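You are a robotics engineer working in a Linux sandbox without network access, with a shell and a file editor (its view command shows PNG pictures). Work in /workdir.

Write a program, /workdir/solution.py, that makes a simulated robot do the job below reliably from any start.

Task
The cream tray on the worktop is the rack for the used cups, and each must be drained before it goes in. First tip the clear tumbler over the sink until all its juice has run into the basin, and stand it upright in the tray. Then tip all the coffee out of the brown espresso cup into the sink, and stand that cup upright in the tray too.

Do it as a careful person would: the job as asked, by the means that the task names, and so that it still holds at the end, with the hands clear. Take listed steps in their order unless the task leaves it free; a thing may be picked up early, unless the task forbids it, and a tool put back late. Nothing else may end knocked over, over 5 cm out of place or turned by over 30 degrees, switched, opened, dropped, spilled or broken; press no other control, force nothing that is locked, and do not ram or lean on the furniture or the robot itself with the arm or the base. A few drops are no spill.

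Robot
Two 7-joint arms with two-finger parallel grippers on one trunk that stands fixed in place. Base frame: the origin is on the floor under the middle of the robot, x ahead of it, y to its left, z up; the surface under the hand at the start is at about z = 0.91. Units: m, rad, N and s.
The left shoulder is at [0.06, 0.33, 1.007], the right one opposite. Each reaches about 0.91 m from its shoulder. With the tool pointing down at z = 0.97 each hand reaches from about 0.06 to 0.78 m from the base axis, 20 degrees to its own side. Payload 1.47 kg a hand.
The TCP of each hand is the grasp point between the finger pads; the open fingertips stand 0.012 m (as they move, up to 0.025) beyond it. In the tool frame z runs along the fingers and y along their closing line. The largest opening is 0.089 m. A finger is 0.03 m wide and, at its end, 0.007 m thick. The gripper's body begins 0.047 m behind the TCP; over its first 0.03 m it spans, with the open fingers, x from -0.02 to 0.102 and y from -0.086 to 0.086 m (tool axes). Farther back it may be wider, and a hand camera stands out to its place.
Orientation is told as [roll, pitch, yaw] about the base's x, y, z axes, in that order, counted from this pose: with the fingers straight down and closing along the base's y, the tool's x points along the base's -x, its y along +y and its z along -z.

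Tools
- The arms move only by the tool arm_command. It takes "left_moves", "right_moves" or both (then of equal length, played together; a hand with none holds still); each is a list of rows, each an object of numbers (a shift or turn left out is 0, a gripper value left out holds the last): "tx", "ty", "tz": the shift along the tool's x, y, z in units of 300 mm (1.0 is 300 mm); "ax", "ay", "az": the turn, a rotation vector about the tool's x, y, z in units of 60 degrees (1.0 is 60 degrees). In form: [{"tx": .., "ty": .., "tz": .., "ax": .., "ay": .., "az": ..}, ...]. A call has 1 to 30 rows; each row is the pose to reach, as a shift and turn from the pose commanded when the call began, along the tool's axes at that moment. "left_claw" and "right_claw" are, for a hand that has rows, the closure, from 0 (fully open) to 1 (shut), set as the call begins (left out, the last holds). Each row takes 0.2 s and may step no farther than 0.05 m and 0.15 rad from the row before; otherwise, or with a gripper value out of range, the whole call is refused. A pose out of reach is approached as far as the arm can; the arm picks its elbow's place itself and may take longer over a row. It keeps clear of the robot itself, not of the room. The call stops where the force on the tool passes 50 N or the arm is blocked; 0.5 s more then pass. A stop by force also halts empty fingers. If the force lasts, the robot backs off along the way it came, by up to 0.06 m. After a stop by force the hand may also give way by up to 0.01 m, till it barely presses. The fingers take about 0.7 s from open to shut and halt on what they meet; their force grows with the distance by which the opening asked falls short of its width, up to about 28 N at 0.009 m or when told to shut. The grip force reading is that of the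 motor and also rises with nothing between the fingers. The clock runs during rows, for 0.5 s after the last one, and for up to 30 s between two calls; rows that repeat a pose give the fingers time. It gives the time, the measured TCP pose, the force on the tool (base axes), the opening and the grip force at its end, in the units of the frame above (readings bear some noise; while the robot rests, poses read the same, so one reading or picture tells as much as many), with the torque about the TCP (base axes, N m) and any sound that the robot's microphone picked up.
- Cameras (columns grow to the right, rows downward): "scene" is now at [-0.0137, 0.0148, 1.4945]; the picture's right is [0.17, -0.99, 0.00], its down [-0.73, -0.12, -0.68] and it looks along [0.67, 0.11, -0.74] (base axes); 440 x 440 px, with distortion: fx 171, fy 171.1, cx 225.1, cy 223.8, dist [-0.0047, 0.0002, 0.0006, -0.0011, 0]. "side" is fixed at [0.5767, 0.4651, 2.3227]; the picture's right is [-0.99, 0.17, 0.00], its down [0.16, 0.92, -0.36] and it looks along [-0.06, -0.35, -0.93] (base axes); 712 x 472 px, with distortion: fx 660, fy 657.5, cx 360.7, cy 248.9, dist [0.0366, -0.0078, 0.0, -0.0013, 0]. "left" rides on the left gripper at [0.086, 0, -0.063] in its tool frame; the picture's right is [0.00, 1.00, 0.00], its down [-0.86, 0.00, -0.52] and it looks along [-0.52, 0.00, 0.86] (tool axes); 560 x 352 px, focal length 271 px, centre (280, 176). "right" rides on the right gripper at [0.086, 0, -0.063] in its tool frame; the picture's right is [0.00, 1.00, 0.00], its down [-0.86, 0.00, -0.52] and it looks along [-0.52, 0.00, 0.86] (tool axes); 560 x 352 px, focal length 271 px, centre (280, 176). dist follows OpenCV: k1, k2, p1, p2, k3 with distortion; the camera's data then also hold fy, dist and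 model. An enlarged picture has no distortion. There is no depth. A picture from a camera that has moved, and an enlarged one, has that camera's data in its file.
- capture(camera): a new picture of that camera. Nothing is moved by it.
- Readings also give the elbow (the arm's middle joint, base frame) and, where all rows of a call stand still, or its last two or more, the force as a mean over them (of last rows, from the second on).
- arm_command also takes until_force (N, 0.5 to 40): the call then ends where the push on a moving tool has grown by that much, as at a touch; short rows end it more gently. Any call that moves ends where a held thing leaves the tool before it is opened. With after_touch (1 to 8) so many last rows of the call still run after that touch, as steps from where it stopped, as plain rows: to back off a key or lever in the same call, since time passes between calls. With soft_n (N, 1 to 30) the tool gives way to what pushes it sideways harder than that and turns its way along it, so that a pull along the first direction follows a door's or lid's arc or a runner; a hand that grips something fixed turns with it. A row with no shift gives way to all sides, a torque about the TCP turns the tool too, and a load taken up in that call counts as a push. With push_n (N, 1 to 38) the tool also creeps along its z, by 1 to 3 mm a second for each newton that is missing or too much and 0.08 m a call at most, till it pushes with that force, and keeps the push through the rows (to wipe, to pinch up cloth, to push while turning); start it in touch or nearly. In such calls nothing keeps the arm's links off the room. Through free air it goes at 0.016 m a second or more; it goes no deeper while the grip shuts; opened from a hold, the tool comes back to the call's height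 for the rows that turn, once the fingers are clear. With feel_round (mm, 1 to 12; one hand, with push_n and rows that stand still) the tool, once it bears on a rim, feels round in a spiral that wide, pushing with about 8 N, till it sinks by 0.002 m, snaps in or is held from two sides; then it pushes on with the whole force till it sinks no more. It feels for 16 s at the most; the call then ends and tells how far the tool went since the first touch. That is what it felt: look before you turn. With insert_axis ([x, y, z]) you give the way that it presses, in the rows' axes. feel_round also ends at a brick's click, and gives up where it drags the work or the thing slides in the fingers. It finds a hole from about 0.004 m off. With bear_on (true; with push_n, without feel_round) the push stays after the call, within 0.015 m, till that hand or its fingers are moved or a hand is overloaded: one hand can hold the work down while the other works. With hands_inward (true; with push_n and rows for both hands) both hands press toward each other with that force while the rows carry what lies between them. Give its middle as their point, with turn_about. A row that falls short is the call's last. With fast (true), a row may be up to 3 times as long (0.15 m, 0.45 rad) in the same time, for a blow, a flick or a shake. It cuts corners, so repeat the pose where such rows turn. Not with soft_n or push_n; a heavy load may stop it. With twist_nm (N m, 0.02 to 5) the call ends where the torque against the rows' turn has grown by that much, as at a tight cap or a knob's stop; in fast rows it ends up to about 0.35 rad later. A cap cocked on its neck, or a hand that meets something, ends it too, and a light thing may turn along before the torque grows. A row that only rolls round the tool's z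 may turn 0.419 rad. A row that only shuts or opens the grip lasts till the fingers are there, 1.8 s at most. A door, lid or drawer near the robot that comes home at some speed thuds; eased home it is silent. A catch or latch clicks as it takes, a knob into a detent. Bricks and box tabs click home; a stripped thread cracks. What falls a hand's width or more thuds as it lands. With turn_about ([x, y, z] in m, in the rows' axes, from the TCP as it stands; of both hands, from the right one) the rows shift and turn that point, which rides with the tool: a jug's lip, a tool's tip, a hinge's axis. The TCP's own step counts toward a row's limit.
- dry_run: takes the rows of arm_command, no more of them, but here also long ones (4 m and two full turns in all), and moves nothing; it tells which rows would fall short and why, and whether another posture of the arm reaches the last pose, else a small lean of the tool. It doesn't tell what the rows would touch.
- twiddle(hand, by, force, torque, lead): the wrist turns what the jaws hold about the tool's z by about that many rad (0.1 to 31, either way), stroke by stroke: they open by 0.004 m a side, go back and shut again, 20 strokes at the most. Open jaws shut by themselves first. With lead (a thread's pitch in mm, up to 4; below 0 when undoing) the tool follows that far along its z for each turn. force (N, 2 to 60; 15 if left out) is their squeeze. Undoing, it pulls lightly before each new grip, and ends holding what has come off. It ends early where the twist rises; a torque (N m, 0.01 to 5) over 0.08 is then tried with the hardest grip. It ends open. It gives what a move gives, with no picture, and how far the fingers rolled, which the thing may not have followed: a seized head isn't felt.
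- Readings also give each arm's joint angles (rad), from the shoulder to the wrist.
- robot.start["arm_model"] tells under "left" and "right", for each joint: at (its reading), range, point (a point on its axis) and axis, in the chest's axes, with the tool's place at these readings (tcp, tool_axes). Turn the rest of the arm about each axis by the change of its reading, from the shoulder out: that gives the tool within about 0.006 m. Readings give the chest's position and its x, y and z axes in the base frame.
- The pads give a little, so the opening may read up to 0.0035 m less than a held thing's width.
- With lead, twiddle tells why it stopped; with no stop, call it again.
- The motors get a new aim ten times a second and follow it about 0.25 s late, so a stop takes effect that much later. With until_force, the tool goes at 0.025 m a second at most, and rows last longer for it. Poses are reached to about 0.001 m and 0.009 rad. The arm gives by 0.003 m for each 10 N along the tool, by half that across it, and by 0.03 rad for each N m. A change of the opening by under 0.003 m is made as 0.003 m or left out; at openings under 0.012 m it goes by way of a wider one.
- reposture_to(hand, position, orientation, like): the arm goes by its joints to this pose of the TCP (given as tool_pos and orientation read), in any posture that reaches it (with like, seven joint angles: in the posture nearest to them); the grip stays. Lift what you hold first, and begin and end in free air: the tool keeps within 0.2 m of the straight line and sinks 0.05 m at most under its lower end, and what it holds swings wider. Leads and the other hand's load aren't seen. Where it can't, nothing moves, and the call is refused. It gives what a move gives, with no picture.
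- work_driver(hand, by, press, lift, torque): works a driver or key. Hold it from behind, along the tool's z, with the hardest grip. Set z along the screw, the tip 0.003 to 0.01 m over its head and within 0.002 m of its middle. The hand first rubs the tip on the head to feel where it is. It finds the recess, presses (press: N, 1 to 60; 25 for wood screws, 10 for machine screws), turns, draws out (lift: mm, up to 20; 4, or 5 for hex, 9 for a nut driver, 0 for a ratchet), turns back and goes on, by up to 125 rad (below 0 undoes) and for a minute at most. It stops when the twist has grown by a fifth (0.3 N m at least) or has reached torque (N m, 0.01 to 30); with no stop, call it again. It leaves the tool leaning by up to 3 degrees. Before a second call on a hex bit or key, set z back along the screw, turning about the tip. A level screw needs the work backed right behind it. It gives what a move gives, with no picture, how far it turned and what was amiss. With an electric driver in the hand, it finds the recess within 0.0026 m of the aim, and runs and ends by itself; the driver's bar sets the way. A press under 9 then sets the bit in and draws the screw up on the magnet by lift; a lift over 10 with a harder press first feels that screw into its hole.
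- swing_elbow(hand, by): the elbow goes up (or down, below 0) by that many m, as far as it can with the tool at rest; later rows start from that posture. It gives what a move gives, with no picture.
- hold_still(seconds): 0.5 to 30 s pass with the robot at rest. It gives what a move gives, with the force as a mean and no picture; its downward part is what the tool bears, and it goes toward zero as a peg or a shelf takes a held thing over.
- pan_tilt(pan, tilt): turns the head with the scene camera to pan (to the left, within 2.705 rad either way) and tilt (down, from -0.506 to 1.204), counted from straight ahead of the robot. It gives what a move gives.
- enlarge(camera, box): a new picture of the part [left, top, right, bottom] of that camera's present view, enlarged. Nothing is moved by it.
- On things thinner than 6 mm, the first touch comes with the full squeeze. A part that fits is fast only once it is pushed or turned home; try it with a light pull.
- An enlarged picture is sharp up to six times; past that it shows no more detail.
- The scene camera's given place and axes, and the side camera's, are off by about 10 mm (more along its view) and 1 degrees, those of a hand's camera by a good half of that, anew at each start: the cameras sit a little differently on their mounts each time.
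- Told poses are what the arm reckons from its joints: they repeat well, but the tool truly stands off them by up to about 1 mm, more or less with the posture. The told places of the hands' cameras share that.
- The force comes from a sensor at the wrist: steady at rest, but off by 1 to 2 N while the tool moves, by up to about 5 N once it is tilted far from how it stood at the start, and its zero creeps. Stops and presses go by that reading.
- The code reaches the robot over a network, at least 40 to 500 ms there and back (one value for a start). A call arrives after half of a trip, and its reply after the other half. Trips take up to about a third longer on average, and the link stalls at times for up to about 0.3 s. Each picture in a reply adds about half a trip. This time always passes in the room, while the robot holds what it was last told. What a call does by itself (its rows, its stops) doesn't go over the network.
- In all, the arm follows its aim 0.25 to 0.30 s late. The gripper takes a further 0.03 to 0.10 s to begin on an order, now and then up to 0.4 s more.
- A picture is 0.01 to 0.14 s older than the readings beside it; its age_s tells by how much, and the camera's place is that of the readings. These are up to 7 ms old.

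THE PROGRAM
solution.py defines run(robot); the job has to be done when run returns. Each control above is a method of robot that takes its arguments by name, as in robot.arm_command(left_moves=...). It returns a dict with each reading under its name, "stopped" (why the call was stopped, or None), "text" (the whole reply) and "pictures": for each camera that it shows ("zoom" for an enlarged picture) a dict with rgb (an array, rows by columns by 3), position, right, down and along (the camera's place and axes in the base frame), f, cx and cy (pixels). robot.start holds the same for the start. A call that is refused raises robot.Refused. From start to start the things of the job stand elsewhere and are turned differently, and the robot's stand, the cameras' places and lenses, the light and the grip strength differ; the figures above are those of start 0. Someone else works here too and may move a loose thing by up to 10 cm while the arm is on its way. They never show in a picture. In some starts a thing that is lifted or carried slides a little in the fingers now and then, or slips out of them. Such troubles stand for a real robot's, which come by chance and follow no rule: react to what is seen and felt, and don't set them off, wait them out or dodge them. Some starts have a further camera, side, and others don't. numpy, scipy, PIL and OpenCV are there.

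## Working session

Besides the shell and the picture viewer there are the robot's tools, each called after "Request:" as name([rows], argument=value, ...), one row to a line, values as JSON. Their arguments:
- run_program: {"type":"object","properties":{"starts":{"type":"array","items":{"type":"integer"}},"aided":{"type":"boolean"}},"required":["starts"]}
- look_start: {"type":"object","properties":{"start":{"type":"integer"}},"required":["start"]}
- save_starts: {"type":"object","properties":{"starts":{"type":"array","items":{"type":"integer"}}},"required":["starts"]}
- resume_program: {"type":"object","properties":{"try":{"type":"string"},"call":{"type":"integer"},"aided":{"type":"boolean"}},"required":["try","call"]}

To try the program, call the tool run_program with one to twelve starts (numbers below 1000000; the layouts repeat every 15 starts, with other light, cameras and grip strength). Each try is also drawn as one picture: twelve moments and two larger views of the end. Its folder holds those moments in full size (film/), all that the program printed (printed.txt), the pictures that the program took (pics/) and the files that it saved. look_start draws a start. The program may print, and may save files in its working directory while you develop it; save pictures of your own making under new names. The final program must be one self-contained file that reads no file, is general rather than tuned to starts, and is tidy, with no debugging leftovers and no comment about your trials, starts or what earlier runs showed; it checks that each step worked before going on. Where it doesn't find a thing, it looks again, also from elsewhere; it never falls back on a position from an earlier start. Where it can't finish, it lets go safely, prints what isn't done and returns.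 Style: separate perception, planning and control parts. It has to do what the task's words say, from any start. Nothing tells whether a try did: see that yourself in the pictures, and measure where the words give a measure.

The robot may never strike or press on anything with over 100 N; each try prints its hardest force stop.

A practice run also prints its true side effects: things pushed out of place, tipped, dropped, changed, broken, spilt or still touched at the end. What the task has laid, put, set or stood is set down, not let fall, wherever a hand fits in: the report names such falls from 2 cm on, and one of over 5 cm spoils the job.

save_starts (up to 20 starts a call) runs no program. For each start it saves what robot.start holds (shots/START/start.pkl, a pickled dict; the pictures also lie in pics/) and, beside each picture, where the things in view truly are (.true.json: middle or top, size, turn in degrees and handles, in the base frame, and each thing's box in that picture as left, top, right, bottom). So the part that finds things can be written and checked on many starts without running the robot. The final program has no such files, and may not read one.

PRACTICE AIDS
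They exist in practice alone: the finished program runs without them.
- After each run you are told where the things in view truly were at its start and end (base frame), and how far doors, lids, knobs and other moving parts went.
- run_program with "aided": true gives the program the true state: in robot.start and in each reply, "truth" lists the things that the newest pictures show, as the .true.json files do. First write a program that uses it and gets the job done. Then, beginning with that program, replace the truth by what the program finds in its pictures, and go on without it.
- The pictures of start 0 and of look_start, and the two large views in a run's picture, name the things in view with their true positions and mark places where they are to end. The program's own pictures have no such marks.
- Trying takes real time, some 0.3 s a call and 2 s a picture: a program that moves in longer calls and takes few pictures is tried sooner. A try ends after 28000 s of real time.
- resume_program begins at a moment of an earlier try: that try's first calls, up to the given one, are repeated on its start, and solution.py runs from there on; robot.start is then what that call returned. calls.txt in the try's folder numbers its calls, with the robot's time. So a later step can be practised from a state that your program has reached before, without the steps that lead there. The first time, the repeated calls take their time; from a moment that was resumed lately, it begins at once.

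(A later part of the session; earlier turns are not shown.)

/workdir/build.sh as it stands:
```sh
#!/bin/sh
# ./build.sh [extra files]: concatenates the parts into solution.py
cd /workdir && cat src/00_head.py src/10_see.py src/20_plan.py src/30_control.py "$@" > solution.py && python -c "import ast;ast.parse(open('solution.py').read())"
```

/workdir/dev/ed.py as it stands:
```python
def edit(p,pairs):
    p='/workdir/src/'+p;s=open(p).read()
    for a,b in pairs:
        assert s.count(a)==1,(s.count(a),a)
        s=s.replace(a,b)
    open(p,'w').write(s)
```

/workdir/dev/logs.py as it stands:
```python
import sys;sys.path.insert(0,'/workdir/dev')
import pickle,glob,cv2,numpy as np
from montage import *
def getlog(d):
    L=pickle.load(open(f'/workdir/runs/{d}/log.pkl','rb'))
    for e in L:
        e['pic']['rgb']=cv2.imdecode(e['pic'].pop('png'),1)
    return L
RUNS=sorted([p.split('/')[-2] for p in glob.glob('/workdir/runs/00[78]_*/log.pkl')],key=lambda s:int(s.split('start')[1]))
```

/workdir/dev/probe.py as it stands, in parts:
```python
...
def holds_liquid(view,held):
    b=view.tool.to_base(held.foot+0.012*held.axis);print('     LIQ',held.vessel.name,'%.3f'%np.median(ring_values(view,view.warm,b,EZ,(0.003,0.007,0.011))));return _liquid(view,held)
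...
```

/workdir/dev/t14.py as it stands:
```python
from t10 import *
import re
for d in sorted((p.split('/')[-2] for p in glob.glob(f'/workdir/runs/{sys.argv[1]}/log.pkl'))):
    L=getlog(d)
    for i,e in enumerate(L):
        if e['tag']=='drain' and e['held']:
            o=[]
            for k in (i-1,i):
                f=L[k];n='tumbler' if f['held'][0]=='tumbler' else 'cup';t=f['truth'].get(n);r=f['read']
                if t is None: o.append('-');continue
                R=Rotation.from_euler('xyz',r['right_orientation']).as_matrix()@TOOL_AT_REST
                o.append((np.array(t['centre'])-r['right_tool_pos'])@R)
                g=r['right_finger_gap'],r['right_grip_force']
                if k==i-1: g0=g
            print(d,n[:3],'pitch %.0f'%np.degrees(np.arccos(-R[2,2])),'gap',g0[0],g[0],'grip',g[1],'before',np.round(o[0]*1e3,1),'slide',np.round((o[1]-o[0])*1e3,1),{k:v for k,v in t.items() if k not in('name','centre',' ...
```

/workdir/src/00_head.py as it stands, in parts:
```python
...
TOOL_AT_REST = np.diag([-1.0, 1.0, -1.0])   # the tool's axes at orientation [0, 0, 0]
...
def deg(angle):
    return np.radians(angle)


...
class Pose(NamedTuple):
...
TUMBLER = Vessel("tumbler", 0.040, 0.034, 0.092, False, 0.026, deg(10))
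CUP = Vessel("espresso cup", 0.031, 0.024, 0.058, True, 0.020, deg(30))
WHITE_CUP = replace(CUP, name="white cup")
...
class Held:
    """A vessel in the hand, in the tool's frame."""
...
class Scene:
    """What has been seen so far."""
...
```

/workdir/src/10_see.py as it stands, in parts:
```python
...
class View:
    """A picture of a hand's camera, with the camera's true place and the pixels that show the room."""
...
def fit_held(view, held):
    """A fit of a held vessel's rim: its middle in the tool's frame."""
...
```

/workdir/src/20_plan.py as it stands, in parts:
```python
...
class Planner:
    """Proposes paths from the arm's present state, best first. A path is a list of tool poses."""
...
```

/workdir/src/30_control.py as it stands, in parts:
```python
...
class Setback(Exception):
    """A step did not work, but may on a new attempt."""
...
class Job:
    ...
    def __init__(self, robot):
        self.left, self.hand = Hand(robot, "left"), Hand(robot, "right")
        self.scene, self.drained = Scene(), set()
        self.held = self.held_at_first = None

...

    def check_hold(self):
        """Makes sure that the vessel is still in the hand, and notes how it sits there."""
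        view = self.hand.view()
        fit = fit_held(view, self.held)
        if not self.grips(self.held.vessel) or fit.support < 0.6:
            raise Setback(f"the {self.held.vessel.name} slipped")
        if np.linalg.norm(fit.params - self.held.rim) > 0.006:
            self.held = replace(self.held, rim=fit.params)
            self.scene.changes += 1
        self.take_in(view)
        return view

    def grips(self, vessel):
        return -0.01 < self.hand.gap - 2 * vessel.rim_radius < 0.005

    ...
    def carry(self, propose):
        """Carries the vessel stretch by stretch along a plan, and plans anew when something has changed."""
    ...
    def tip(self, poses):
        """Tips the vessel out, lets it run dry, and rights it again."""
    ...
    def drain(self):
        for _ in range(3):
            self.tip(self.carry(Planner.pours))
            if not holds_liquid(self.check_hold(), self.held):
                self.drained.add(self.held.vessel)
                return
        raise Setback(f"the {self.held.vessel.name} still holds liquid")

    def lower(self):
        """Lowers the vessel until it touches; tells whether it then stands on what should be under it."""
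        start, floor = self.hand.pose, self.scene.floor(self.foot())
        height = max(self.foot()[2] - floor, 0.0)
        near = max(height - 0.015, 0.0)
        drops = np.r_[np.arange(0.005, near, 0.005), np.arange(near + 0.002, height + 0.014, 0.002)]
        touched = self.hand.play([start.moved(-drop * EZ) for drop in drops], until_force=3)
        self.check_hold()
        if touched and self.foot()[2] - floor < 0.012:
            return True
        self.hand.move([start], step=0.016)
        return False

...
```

Request:
run_program(starts=[24,16,17,22,23,25], aided=true)

```text
start 24: the program ran to its end; ended at 149 s after 101 calls; force stops 0; side effects: none; picture: runs/016_start24/film.png
truly, at the start (base frame, m): tumbler middle [0.505, -0.138, 0.956], turned 53.0 degrees; sink bowl middle [0.634, 0.35, 0.752], turned -90.0 degrees; bread tray middle [0.696, -0.15, 0.93], turned 90.0 degrees; espresso cup middle [0.531, -0.025, 0.939], turned 24.0 degrees; espresso cup middle [0.486, -0.361, 0.939], turned 90.0 degrees
truly, at the end (base frame, m): tumbler middle [0.69, -0.092, 0.96], turned 69.0 degrees; sink bowl middle [0.634, 0.35, 0.752], turned -90.0 degrees; bread tray middle [0.696, -0.15, 0.93], turned 90.0 degrees; espresso cup middle [0.683, -0.211, 0.943], turned 11.0 degrees; espresso cup middle [0.486, -0.361, 0.939], turned 90.0 degrees; kettle lid middle [0.671, -0.485, 1.125], turned to -0.0 degrees (shut 0.0, open 82.0); kettle middle [0.67, -0.513, 1.024], turned -90.0 degrees; kettle switch middle [0.573, -0.537, 0.948], turned to 0.0 degrees (shut 0.0, open 14.0); kettle base middle [0.67, -0.482, 0.921], turned -90.0 degrees; soap dispenser pump middle [0.84, 0.01, 1.068], slid to -0.0 (shut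 0.0, open 0.013)
truly, parts that move: kettle lid turns from 0 (shut) to 82 (open) degrees: -0 at the start, -0 to -0 on the way, -0 at the end; kettle switch turns from 0 (shut) to 14 (open) degrees: 0 at the start, 0 to 0 on the way, 0 at the end; soap dispenser pump slides from 0 (shut) to 13 (open) mm: -0 at the start, -0 to -0 on the way, -0 at the end; top drawer slides from 0 (shut) to 475 (open) mm: 0 at the start, 0 to 0 on the way, 0 at the end; second drawer slides from 0 (shut) to 475 (open) mm: 0 at the start, 0 to 0 on the way, 0 at the end; tap lever turns from 0 (shut) to 40 (open) degrees: -0 at the start, -0 to -0 on the way, -0 at the end; tap spout turns from 0 (shut) to 60 (open) degrees: 0 at the start, 0 to 0 on the way, 0 at the end

start 16: the program ran to its end; ended at 165 s after 105 calls; force stops 0; side effects: none; picture: runs/016_start16/film.png
truly, at the start (base frame, m): tumbler middle [0.48, -0.219, 0.956], turned 174.0 degrees; sink bowl middle [0.683, 0.35, 0.752], turned -90.0 degrees; bread tray middle [0.654, -0.208, 0.93], turned 86.0 degrees; espresso cup middle [0.457, 0.022, 0.939], turned -76.0 degrees; espresso cup middle [0.47, -0.438, 0.939], turned 90.0 degrees
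truly, at the end (base frame, m): tumbler middle [0.649, -0.147, 0.96], turned -164.0 degrees; sink bowl middle [0.683, 0.35, 0.752], turned -90.0 degrees; bread tray middle [0.654, -0.208, 0.93], turned 86.0 degrees; espresso cup middle [0.646, -0.271, 0.943], turned -139.0 degrees; espresso cup middle [0.47, -0.438, 0.939], turned 90.0 degrees; kettle lid middle [0.721, -0.485, 1.125], turned to -0.0 degrees (shut 0.0, open 82.0); kettle middle [0.72, -0.513, 1.024], turned -90.0 degrees; kettle switch middle [0.624, -0.537, 0.948], turned to 0.0 degrees (shut 0.0, open 14.0)
truly, parts that move: kettle switch turns from 0 (shut) to 14 (open) degrees: 0 at the start, 0 to 0 on the way, 0 at the end; kettle lid turns from 0 (shut) to 82 (open) degrees: -0 at the start, -0 to -0 on the way, -0 at the end; top drawer slides from 0 (shut) to 475 (open) mm: 0 at the start, 0 to 0 on the way, 0 at the end; second drawer slides from 0 (shut) to 475 (open) mm: 0 at the start, 0 to 0 on the way, 0 at the end; soap dispenser pump slides from 0 (shut) to 13 (open) mm: -0 at the start, -0 to -0 on the way, -0 at the end; tap lever turns from 0 (shut) to 40 (open) degrees: -0 at the start, -0 to -0 on the way, -0 at the end; tap spout turns from 0 (shut) to 60 (open) degrees: 0 at the start, 0 to 0 on the way, 0 at the end

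start 17: the program ran to its end; ended at 153 s after 104 calls; force stops 0; side effects: none; picture: runs/016_start17/film.png
truly, at the start (base frame, m): tumbler middle [0.403, -0.235, 0.956], turned 114.0 degrees; sink bowl middle [0.633, 0.3, 0.752], turned -90.0 degrees; bread tray middle [0.625, -0.103, 0.932], turned -108.0 degrees; espresso cup middle [0.378, -0.063, 0.939], turned -131.0 degrees; espresso cup middle [0.357, -0.411, 0.939], turned 90.0 degrees
truly, at the end (base frame, m): tumbler middle [0.645, -0.045, 0.962], turned 139.0 degrees; sink bowl middle [0.633, 0.3, 0.752], turned -90.0 degrees; bread tray middle [0.625, -0.103, 0.932], turned -108.0 degrees; espresso cup middle [0.598, -0.169, 0.944], turned -133.0 degrees; espresso cup middle [0.357, -0.411, 0.939], turned 90.0 degrees; soap dispenser pump middle [0.84, -0.04, 1.068], slid to -0.0 (shut 0.0, open 0.013); kettle middle [0.67, -0.563, 1.024], turned -90.0 degrees
truly, parts that move: kettle lid turns from 0 (shut) to 82 (open) degrees: -0 at the start, -0 to -0 on the way, -0 at the end; soap dispenser pump slides from 0 (shut) to 13 (open) mm: -0 at the start, -0 to -0 on the way, -0 at the end; top drawer slides from 0 (shut) to 475 (open) mm: 0 at the start, 0 to 0 on the way, 0 at the end; kettle switch turns from 0 (shut) to 14 (open) degrees: 0 at the start, 0 to 0 on the way, 0 at the end; second drawer slides from 0 (shut) to 475 (open) mm: 0 at the start, 0 to 0 on the way, 0 at the end; tap spout turns from 0 (shut) to 60 (open) degrees: 0 at the start, 0 to 0 on the way, 0 at the end; tap lever turns from 0 (shut) to 40 (open) degrees: -0 at the start, -0 to -0 on the way, -0 at the end

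start 22: the program ran to its end; ended at 188 s after 109 calls; force stops 0; side effects: none; picture: runs/016_start22/film.png
truly, at the start (base frame, m): tumbler middle [0.452, -0.213, 0.956], turned 128.0 degrees; sink bowl middle [0.633, 0.3, 0.752], turned -90.0 degrees; bread tray middle [0.641, -0.093, 0.932], turned -92.0 degrees; espresso cup middle [0.367, -0.066, 0.939], turned -85.0 degrees; espresso cup middle [0.42, -0.36, 0.939], turned 90.0 degrees
truly, at the end (base frame, m): tumbler middle [0.644, -0.035, 0.962], turned 154.0 degrees; sink bowl middle [0.633, 0.3, 0.752], turned -90.0 degrees; bread tray middle [0.641, -0.093, 0.932], turned -92.0 degrees; espresso cup middle [0.632, -0.161, 0.944], turned -120.0 degrees; espresso cup middle [0.42, -0.36, 0.939], turned 90.0 degrees; soap dispenser pump middle [0.84, -0.04, 1.068], slid to -0.0 (shut 0.0, open 0.013); kettle middle [0.67, -0.563, 1.024], turned -90.0 degrees
truly, parts that move: kettle lid turns from 0 (shut) to 82 (open) degrees: -0 at the start, -0 to -0 on the way, -0 at the end; soap dispenser pump slides from 0 (shut) to 13 (open) mm: -0 at the start, -0 to -0 on the way, -0 at the end; top drawer slides from 0 (shut) to 475 (open) mm: 0 at the start, 0 to 0 on the way, 0 at the end; kettle switch turns from 0 (shut) to 14 (open) degrees: 0 at the start, 0 to 0 on the way, 0 at the end; second drawer slides from 0 (shut) to 475 (open) mm: 0 at the start, 0 to 0 on the way, 0 at the end; tap spout turns from 0 (shut) to 60 (open) degrees: 0 at the start, 0 to 0 on the way, 0 at the end; tap lever turns from 0 (shut) to 40 (open) degrees: -0 at the start, -0 to -0 on the way, -0 at the end

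start 23: the program ran to its end; ended at 183 s after 103 calls; force stops 0; side effects: none; picture: runs/016_start23/film.png
truly, at the start (base frame, m): tumbler middle [0.413, -0.205, 0.956], turned 99.0 degrees; sink bowl middle [0.683, 0.3, 0.752], turned -90.0 degrees; bread tray middle [0.743, -0.218, 0.93], turned 1.0 degrees; espresso cup middle [0.467, -0.1, 0.939], turned 99.0 degrees; espresso cup middle [0.47, -0.353, 0.939], turned 90.0 degrees
truly, at the end (base frame, m): tumbler middle [0.804, -0.216, 0.96], turned 94.0 degrees; sink bowl middle [0.683, 0.3, 0.752], turned -90.0 degrees; bread tray middle [0.743, -0.218, 0.93], turned 1.0 degrees; espresso cup middle [0.698, -0.21, 0.943], turned 34.0 degrees; espresso cup middle [0.47, -0.353, 0.939], turned 90.0 degrees; kettle lid middle [0.721, -0.535, 1.125], turned to -0.0 degrees (shut 0.0, open 82.0)
truly, parts that move: kettle lid turns from 0 (shut) to 82 (open) degrees: -0 at the start, -0 to -0 on the way, -0 at the end; top drawer slides from 0 (shut) to 475 (open) mm: 0 at the start, 0 to 0 on the way, 0 at the end; kettle switch turns from 0 (shut) to 14 (open) degrees: 0 at the start, 0 to 0 on the way, 0 at the end; second drawer slides from 0 (shut) to 475 (open) mm: 0 at the start, 0 to 0 on the way, 0 at the end; soap dispenser pump slides from 0 (shut) to 13 (open) mm: -0 at the start, -0 to -0 on the way, -0 at the end; tap lever turns from 0 (shut) to 40 (open) degrees: -0 at the start, -0 to -0 on the way, -0 at the end; tap spout turns from 0 (shut) to 60 (open) degrees: 0 at the start, 0 to 0 on the way, 0 at the end

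start 25: the program ran to its end; ended at 209 s after 100 calls; force stops 0; side effects: none; picture: runs/016_start25/film.png
truly, at the start (base frame, m): tumbler middle [0.359, -0.087, 0.956], turned -172.0 degrees; sink bowl middle [0.633, 0.25, 0.752], turned -90.0 degrees; bread tray middle [0.754, -0.31, 0.93], turned 177.0 degrees; espresso cup middle [0.471, -0.181, 0.939], turned 40.0 degrees; espresso cup middle [0.463, -0.461, 0.939], turned 90.0 degrees; kettle lid middle [0.671, -0.585, 1.125], turned to -0.0 degrees (shut 0.0, open 82.0)
truly, at the end (base frame, m): tumbler middle [0.813, -0.308, 0.96], turned 166.0 degrees; sink bowl middle [0.633, 0.25, 0.752], turned -90.0 degrees; bread tray middle [0.754, -0.31, 0.93], turned 177.0 degrees; espresso cup middle [0.702, -0.298, 0.943], turned 28.0 degrees; espresso cup middle [0.463, -0.461, 0.939], turned 90.0 degrees; soap dispenser pump middle [0.84, -0.09, 1.068], slid to -0.0 (shut 0.0, open 0.013); kettle lid middle [0.671, -0.585, 1.125], turned to -0.0 degrees (shut 0.0, open 82.0); soap dispenser middle [0.84, -0.1, 0.978], turned -90.0 degrees
truly, parts that move: kettle lid turns from 0 (shut) to 82 (open) degrees: -0 at the start, -0 to -0 on the way, -0 at the end; soap dispenser pump slides from 0 (shut) to 13 (open) mm: -0 at the start, -0 to -0 on the way, -0 at the end; tap lever turns from 0 (shut) to 40 (open) degrees: -0 at the start, -0 to -0 on the way, -0 at the end; tap spout turns from 0 (shut) to 60 (open) degrees: 0 at the start, 0 to 0 on the way, 0 at the end; top drawer slides from 0 (shut) to 475 (open) mm: 0 at the start, 0 to 0 on the way, 0 at the end; kettle switch turns from 0 (shut) to 14 (open) degrees: 0 at the start, 0 to 0 on the way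, 0 at the end; second drawer slides from 0 (shut) to 475 (open) mm: 0 at the start, 0 to 0 on the way, 0 at the end
```

View /workdir/runs/016_start24/film.png

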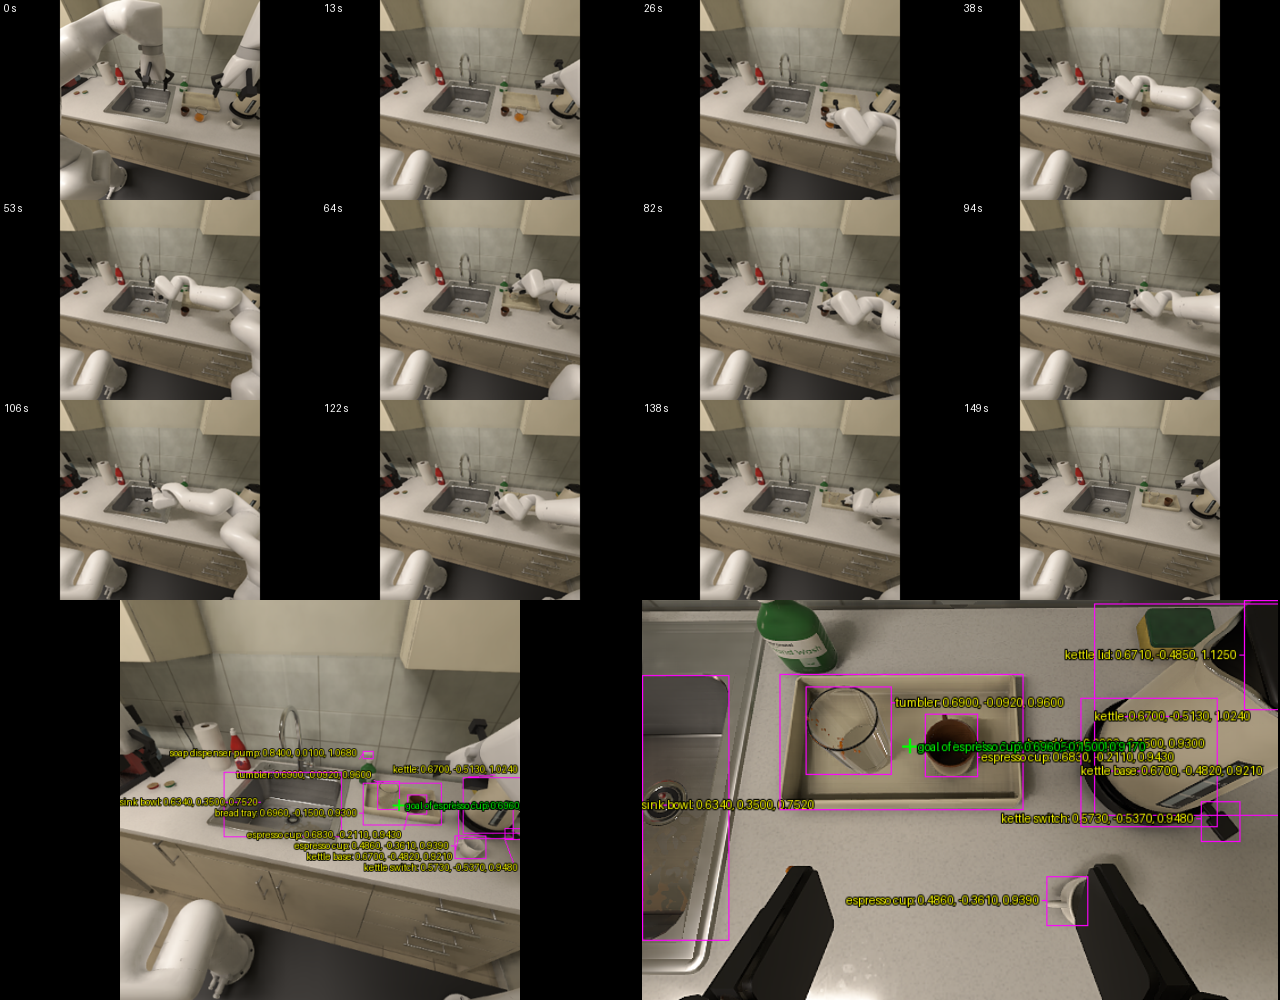

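```bash
cd /workdir/dev && python t14.py "016*"; grep -h LIQ ../runs/016*/log.txt | tr '\n' ' '; ls ../runs/016_start24 ../runs/016_start24/film
```

```text
016_start16 tum pitch 37 gap 0.0784 0.0771 grip 24.3 before [-7.9  0.  18.5] slide [ 1.6 -0.3  0.3] {'tilt': 1, 'foot_top_z': [0.945, 1.039]}
016_start16 cup pitch 37 gap 0.0624 0.0616 grip 25.0 before [-7.4  3.2  4.7] slide [ 4.6  0.7 -3.3] {'tilt': 6, 'foot_top_z': [0.946, 1.014]}
016_start17 tum pitch 37 gap 0.0784 0.0784 grip 28.2 before [-7.4 -0.3 18.8] slide [0.3 0.2 0.5] {'tilt': 0, 'foot_top_z': [0.945, 1.038]}
016_start17 cup pitch 37 gap 0.0628 0.0628 grip 28.1 before [-9.3  2.2  4. ] slide [-0.2 -0.3 -0. ] {'tilt': 1, 'foot_top_z': [0.945, 1.004]}
016_start22 tum pitch 37 gap 0.0775 0.0775 grip 27.3 before [-7.7 -0.5 19.2] slide [-1.2  0.5 -0.3] {'tilt': 1, 'foot_top_z': [0.944, 1.038]}
016_start22 cup pitch 37 gap 0.0629 0.062 grip 25.8 before [-8.9  1.5  3.6] slide [ 2.3  1.5 -0.4] {'tilt': 2, 'foot_top_z': [0.946, 1.007]}
016_start23 tum pitch 37 gap 0.0785 0.0785 grip 22.5 before [-8.6 -0.3 20.1] slide [-0.   0.3 -0.8] {'tilt': 2, 'foot_top_z': [0.943, 1.038]}
016_start23 cup pitch 37 gap 0.0626 0.0615 grip 21.2 before [ 3.7 -5.1 15. ] slide [ 5.5 -1.8 -0.6] {'tilt': 6, 'foot_top_z': [0.944, 1.012]}
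016_start24 tum pitch 37 gap 0.0773 0.0773 grip 18.7 before [-8.7 -1.2 20.3] slide [-1.4 -0.7  7.2] {'tilt': 5, 'foot_top_z': [0.933, 1.033]}
016_start24 cup pitch 37 gap 0.0616 0.0616 grip 19.3 before [5.9 0.1 9.3] slide [ 0.8 -0.4  0.7] {'tilt': 3, 'foot_top_z': [0.942, 1.004]}
016_start25 tum pitch 37 gap 0.0784 0.0784 grip 28.1 before [-8.9 -0.4 19.3] slide [0.5 0.2 0.1] {'tilt': 0, 'foot_top_z': [0.945, 1.037]}
016_start25 cup pitch 37 gap 0.0616 0.0616 grip 27.0 before [ 3.9 -3.9 15.4] slide [-0.  -0.9 -0.1] {'tilt': 0, 'foot_top_z': [0.945, 1.003]}
     LIQ tumbler -0.008      LIQ espresso cup 0.349      LIQ tumbler 0.036      LIQ espresso cup 0.261      LIQ tumbler 0.025      LIQ espresso cup 0.260      LIQ tumbler -0.002      LIQ espresso cup 0.427      LIQ tumbler -0.009      LIQ espresso cup 0.231      LIQ tumbler -0.006      LIQ espresso cup 0.301 ../runs/016_start24:
calls.txt
film
film.png
log.pkl
log.txt
moves.pkl
pics
printed.txt
solution.py

../runs/016_start24/film:
00_0s.png
01_13s.png
02_26s.png
03_38s.png
04_53s.png
05_64s.png
06_82s.png
07_94s.png
08_106s.png
09_122s.png
10_138s.png
11_149s.png
```

```bash
cd /workdir/dev && cat > t15.py <<'EOF'
from t10 import *
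for d in sorted((p.split('/')[-2] for pat in sys.argv[1:] for p in glob.glob(f'/workdir/runs/{pat}/log.pkl'))):
    L=getlog(d)
    for i,e in enumerate(L):
        if e['tag']=='drain' and e['held']:
            o=[];tl=[];g=[]
            for k in (i-1,i):
                f=L[k];n='tumbler' if f['held'][0]=='tumbler' else 'cup';t=f['truth'].get(n);r=f['read']
                R=Rotation.from_euler('xyz',r['right_orientation']).as_matrix()@TOOL_AT_REST
                a=R[:,2].copy();a[2]=0;a/=np.linalg.norm(a)
                if t is None: o.append(np.zeros(2)*np.nan);tl.append(-1);g.append((0,0));continue
                v=np.array(t['centre'])-r['right_tool_pos'];o.append(np.array([v@a,v[2]])*1e3);tl.append(t.get('tilt',0));g.append((r['right_finger_gap'],r['right_grip_force']))
            mount=Pose(*e['mount']);h=Held({'tumbler':TUMBLER,'espresso cup':CUP}[e['held'][0]],*e['held'][1:])
            fit=fit_held(View(e['pic'],mount),h)
            print(d[4:],n[:3],'grip %.0f %.0f'%(g[0][1],g[1][1]),'dgap %.1f'%((g[1][0]-g[0][0])*1e3),'ahead/up',np.round(o[0]),np.round(o[1]-o[0],1),'tilt',tl,'sup %.2f'%fit.support)
EOF
python t15.py "010*" "011*" "016*" | sort -k2,2 -k4,4n
```

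```text
start24 cup grip 20 19 dgap 0.0 ahead/up [10. -4.] [ 1.  -0.2] tilt [2, 3] sup 0.95
start23 cup grip 23 21 dgap -1.1 ahead/up [ 12. -10.] [4.  3.8] tilt [0, 6] sup 0.87
start1 cup grip 26 26 dgap 0.0 ahead/up [ -4. -13.] [ 0.3 -0.1] tilt [0, 0] sup 0.94
start2 cup grip 26 26 dgap 0.0 ahead/up [ -5. -13.] [ 0.8 -0.3] tilt [0, 0] sup 0.92
start15 cup grip 27 27 dgap 0.0 ahead/up [-5. -9.] [-0.4 -0.4] tilt [0, 1] sup 0.86
start19 cup grip 27 27 dgap 0.0 ahead/up [11. -9.] [-0.4  3.9] tilt [0, 0] sup 0.96
start20 cup grip 27 26 dgap -0.6 ahead/up [12. -8.] [-0.5  6.1] tilt [0, 2] sup 0.98
start22 cup grip 27 26 dgap -0.9 ahead/up [-5. -8.] [1.7 1.7] tilt [1, 2] sup 1.00
start12 cup grip 28 27 dgap 0.0 ahead/up [ 12. -11.] [-0.2 -0.3] tilt [1, 0] sup 0.96
start13 cup grip 28 26 dgap -0.3 ahead/up [ -5. -13.] [ 2.1 -0.1] tilt [0, 1] sup 0.98
start16 cup grip 28 25 dgap -0.8 ahead/up [-3. -8.] [1.7 5.4] tilt [1, 6] sup 0.95
start17 cup grip 28 28 dgap 0.0 ahead/up [-5. -9.] [-0.1 -0.1] tilt [1, 1] sup 0.87
start18 cup grip 28 27 dgap 0.0 ahead/up [ -5. -10.] [0.1 0.2] tilt [1, 1] sup 0.92
start21 cup grip 28 27 dgap 0.0 ahead/up [-5. -7.] [ 0.5 -0.5] tilt [1, 1] sup 0.98
start25 cup grip 28 27 dgap 0.0 ahead/up [ 12. -10.] [-0.1  0. ] tilt [0, 0] sup 0.93
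start3 cup grip 28 26 dgap -0.5 ahead/up [ -4. -12.] [ 1.4 -0.3] tilt [0, 1] sup 0.98
start0 cup grip 29 27 dgap 0.0 ahead/up [ -6. -14.] [ 0.1 -0.1] tilt [0, 0] sup 0.92
start24 tum grip 19 19 dgap 0.0 ahead/up [  5. -21.] [ 3.3 -6.6] tilt [2, 5] sup 0.90
start23 tum grip 23 22 dgap 0.0 ahead/up [  5. -21.] [-0.5  0.6] tilt [1, 2] sup 0.81
start13 tum grip 24 22 dgap -0.5 ahead/up [  7. -21.] [ 8.5 -1.5] tilt [3, 2] sup 1.00
start3 tum grip 25 25 dgap 0.0 ahead/up [  5. -23.] [3.3 1.2] tilt [4, 1] sup 0.89
start2 tum grip 26 27 dgap 0.0 ahead/up [  4. -21.] [-0.5  0.6] tilt [0, 1] sup 0.91
start0 tum grip 27 27 dgap 0.0 ahead/up [  4. -20.] [ 0.2 -0.8] tilt [0, 0] sup 0.87
start1 tum grip 27 27 dgap 0.0 ahead/up [  4. -20.] [ 0.5 -0.1] tilt [0, 0] sup 0.96
start12 tum grip 27 28 dgap 0.0 ahead/up [  4. -21.] [ 0.4 -0.2] tilt [0, 0] sup 0.96
start15 tum grip 27 27 dgap 0.0 ahead/up [  3. -20.] [ 0.6 -0.5] tilt [1, 0] sup 0.80
start18 tum grip 27 27 dgap 0.0 ahead/up [  5. -21.] [ 0.3 -0.4] tilt [2, 1] sup 0.91
start20 tum grip 27 24 dgap -0.9 ahead/up [  5. -26.] [ 2.4 -0.3] tilt [1, 1] sup 0.95
start16 tum grip 28 24 dgap -1.3 ahead/up [  5. -19.] [1.4 0.7] tilt [0, 1] sup 0.90
start17 tum grip 28 28 dgap 0.0 ahead/up [  5. -19.] [ 0.5 -0.2] tilt [0, 0] sup 0.88
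start19 tum grip 28 27 dgap 0.0 ahead/up [  4. -21.] [0.4 0.4] tilt [0, 1] sup 0.91
start21 tum grip 28 28 dgap 0.0 ahead/up [  1. -26.] [3.3 0. ] tilt [5, 2] sup 0.87
start22 tum grip 28 27 dgap 0.0 ahead/up [  5. -20.] [-1.2 -0.5] tilt [0, 1] sup 0.74
start25 tum grip 28 28 dgap 0.0 ahead/up [  5. -21.] [0.4 0.2] tilt [0, 0] sup 0.88
```

```bash
cd /workdir/dev && cat > /tmp/e1.py <<'EOF'
import sys;sys.path.insert(0,'/workdir/dev')
from ed import edit
edit('00_head.py',[('0.058, True, 0.020, deg(30))','0.058, True, 0.024, deg(22))')])
edit('30_control.py',[
('''        self.scene, self.drained = Scene(), set()
''','''        self.scene, self.tipped, self.drained = Scene(), set(), set()
'''),
('''    def check_hold(self):
        """Makes sure that the vessel is still in the hand, and notes how it sits there."""
        view = self.hand.view()
        fit = fit_held(view, self.held)
        if not self.grips(self.held.vessel) or fit.support < 0.6:
            raise Setback(f"the {self.held.vessel.name} slipped")
        if np.linalg.norm(fit.params - self.held.rim) > 0.006:
''','''    def check_hold(self, must_show=True):
        """Makes sure that the vessel is still in the hand, and notes how it sits there."""
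        view = self.hand.view()
        fit = fit_held(view, self.held)
        if not self.grips(self.held.vessel) or (must_show and fit.support < 0.6):
            raise Setback(f"the {self.held.vessel.name} slipped")
        if fit.support >= 0.6 and np.linalg.norm(fit.params - self.held.rim) > 0.006:
'''),
('''        for _ in range(3):
            self.tip(self.carry(Planner.pours))
            if not holds_liquid(self.check_hold(), self.held):
                self.drained.add(self.held.vessel)
                return
        raise Setback(f"the {self.held.vessel.name} still holds liquid")
''','''        vessel = self.held.vessel
        for _ in range(4):
            if vessel in self.tipped and not holds_liquid(self.check_hold(), self.held):
                return self.drained.add(vessel)
            self.tip(self.carry(Planner.pours))
            self.tipped.add(vessel)
        raise Setback(f"the {vessel.name} still holds liquid")
'''),
('''until_force=3)
        self.check_hold()
''','''until_force=3)
        self.check_hold(must_show=False)
'''),
])
EOF
python /tmp/e1.py && cd .. && ./build.sh && cd dev && python t9.py "[-0.40]" "(0,50)"; cd .. && ./build.sh dev/probe.py
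```

```text
-0.4 [ 0.4  -0.89  0.1   2.1  -0.2   1.38  0.48] fail  
   med [0.07 0.12 0.08 0.06] p90 [0.1  0.16 0.16 0.06] max [0.27 0.33 0.44 0.1 ] high 6
```

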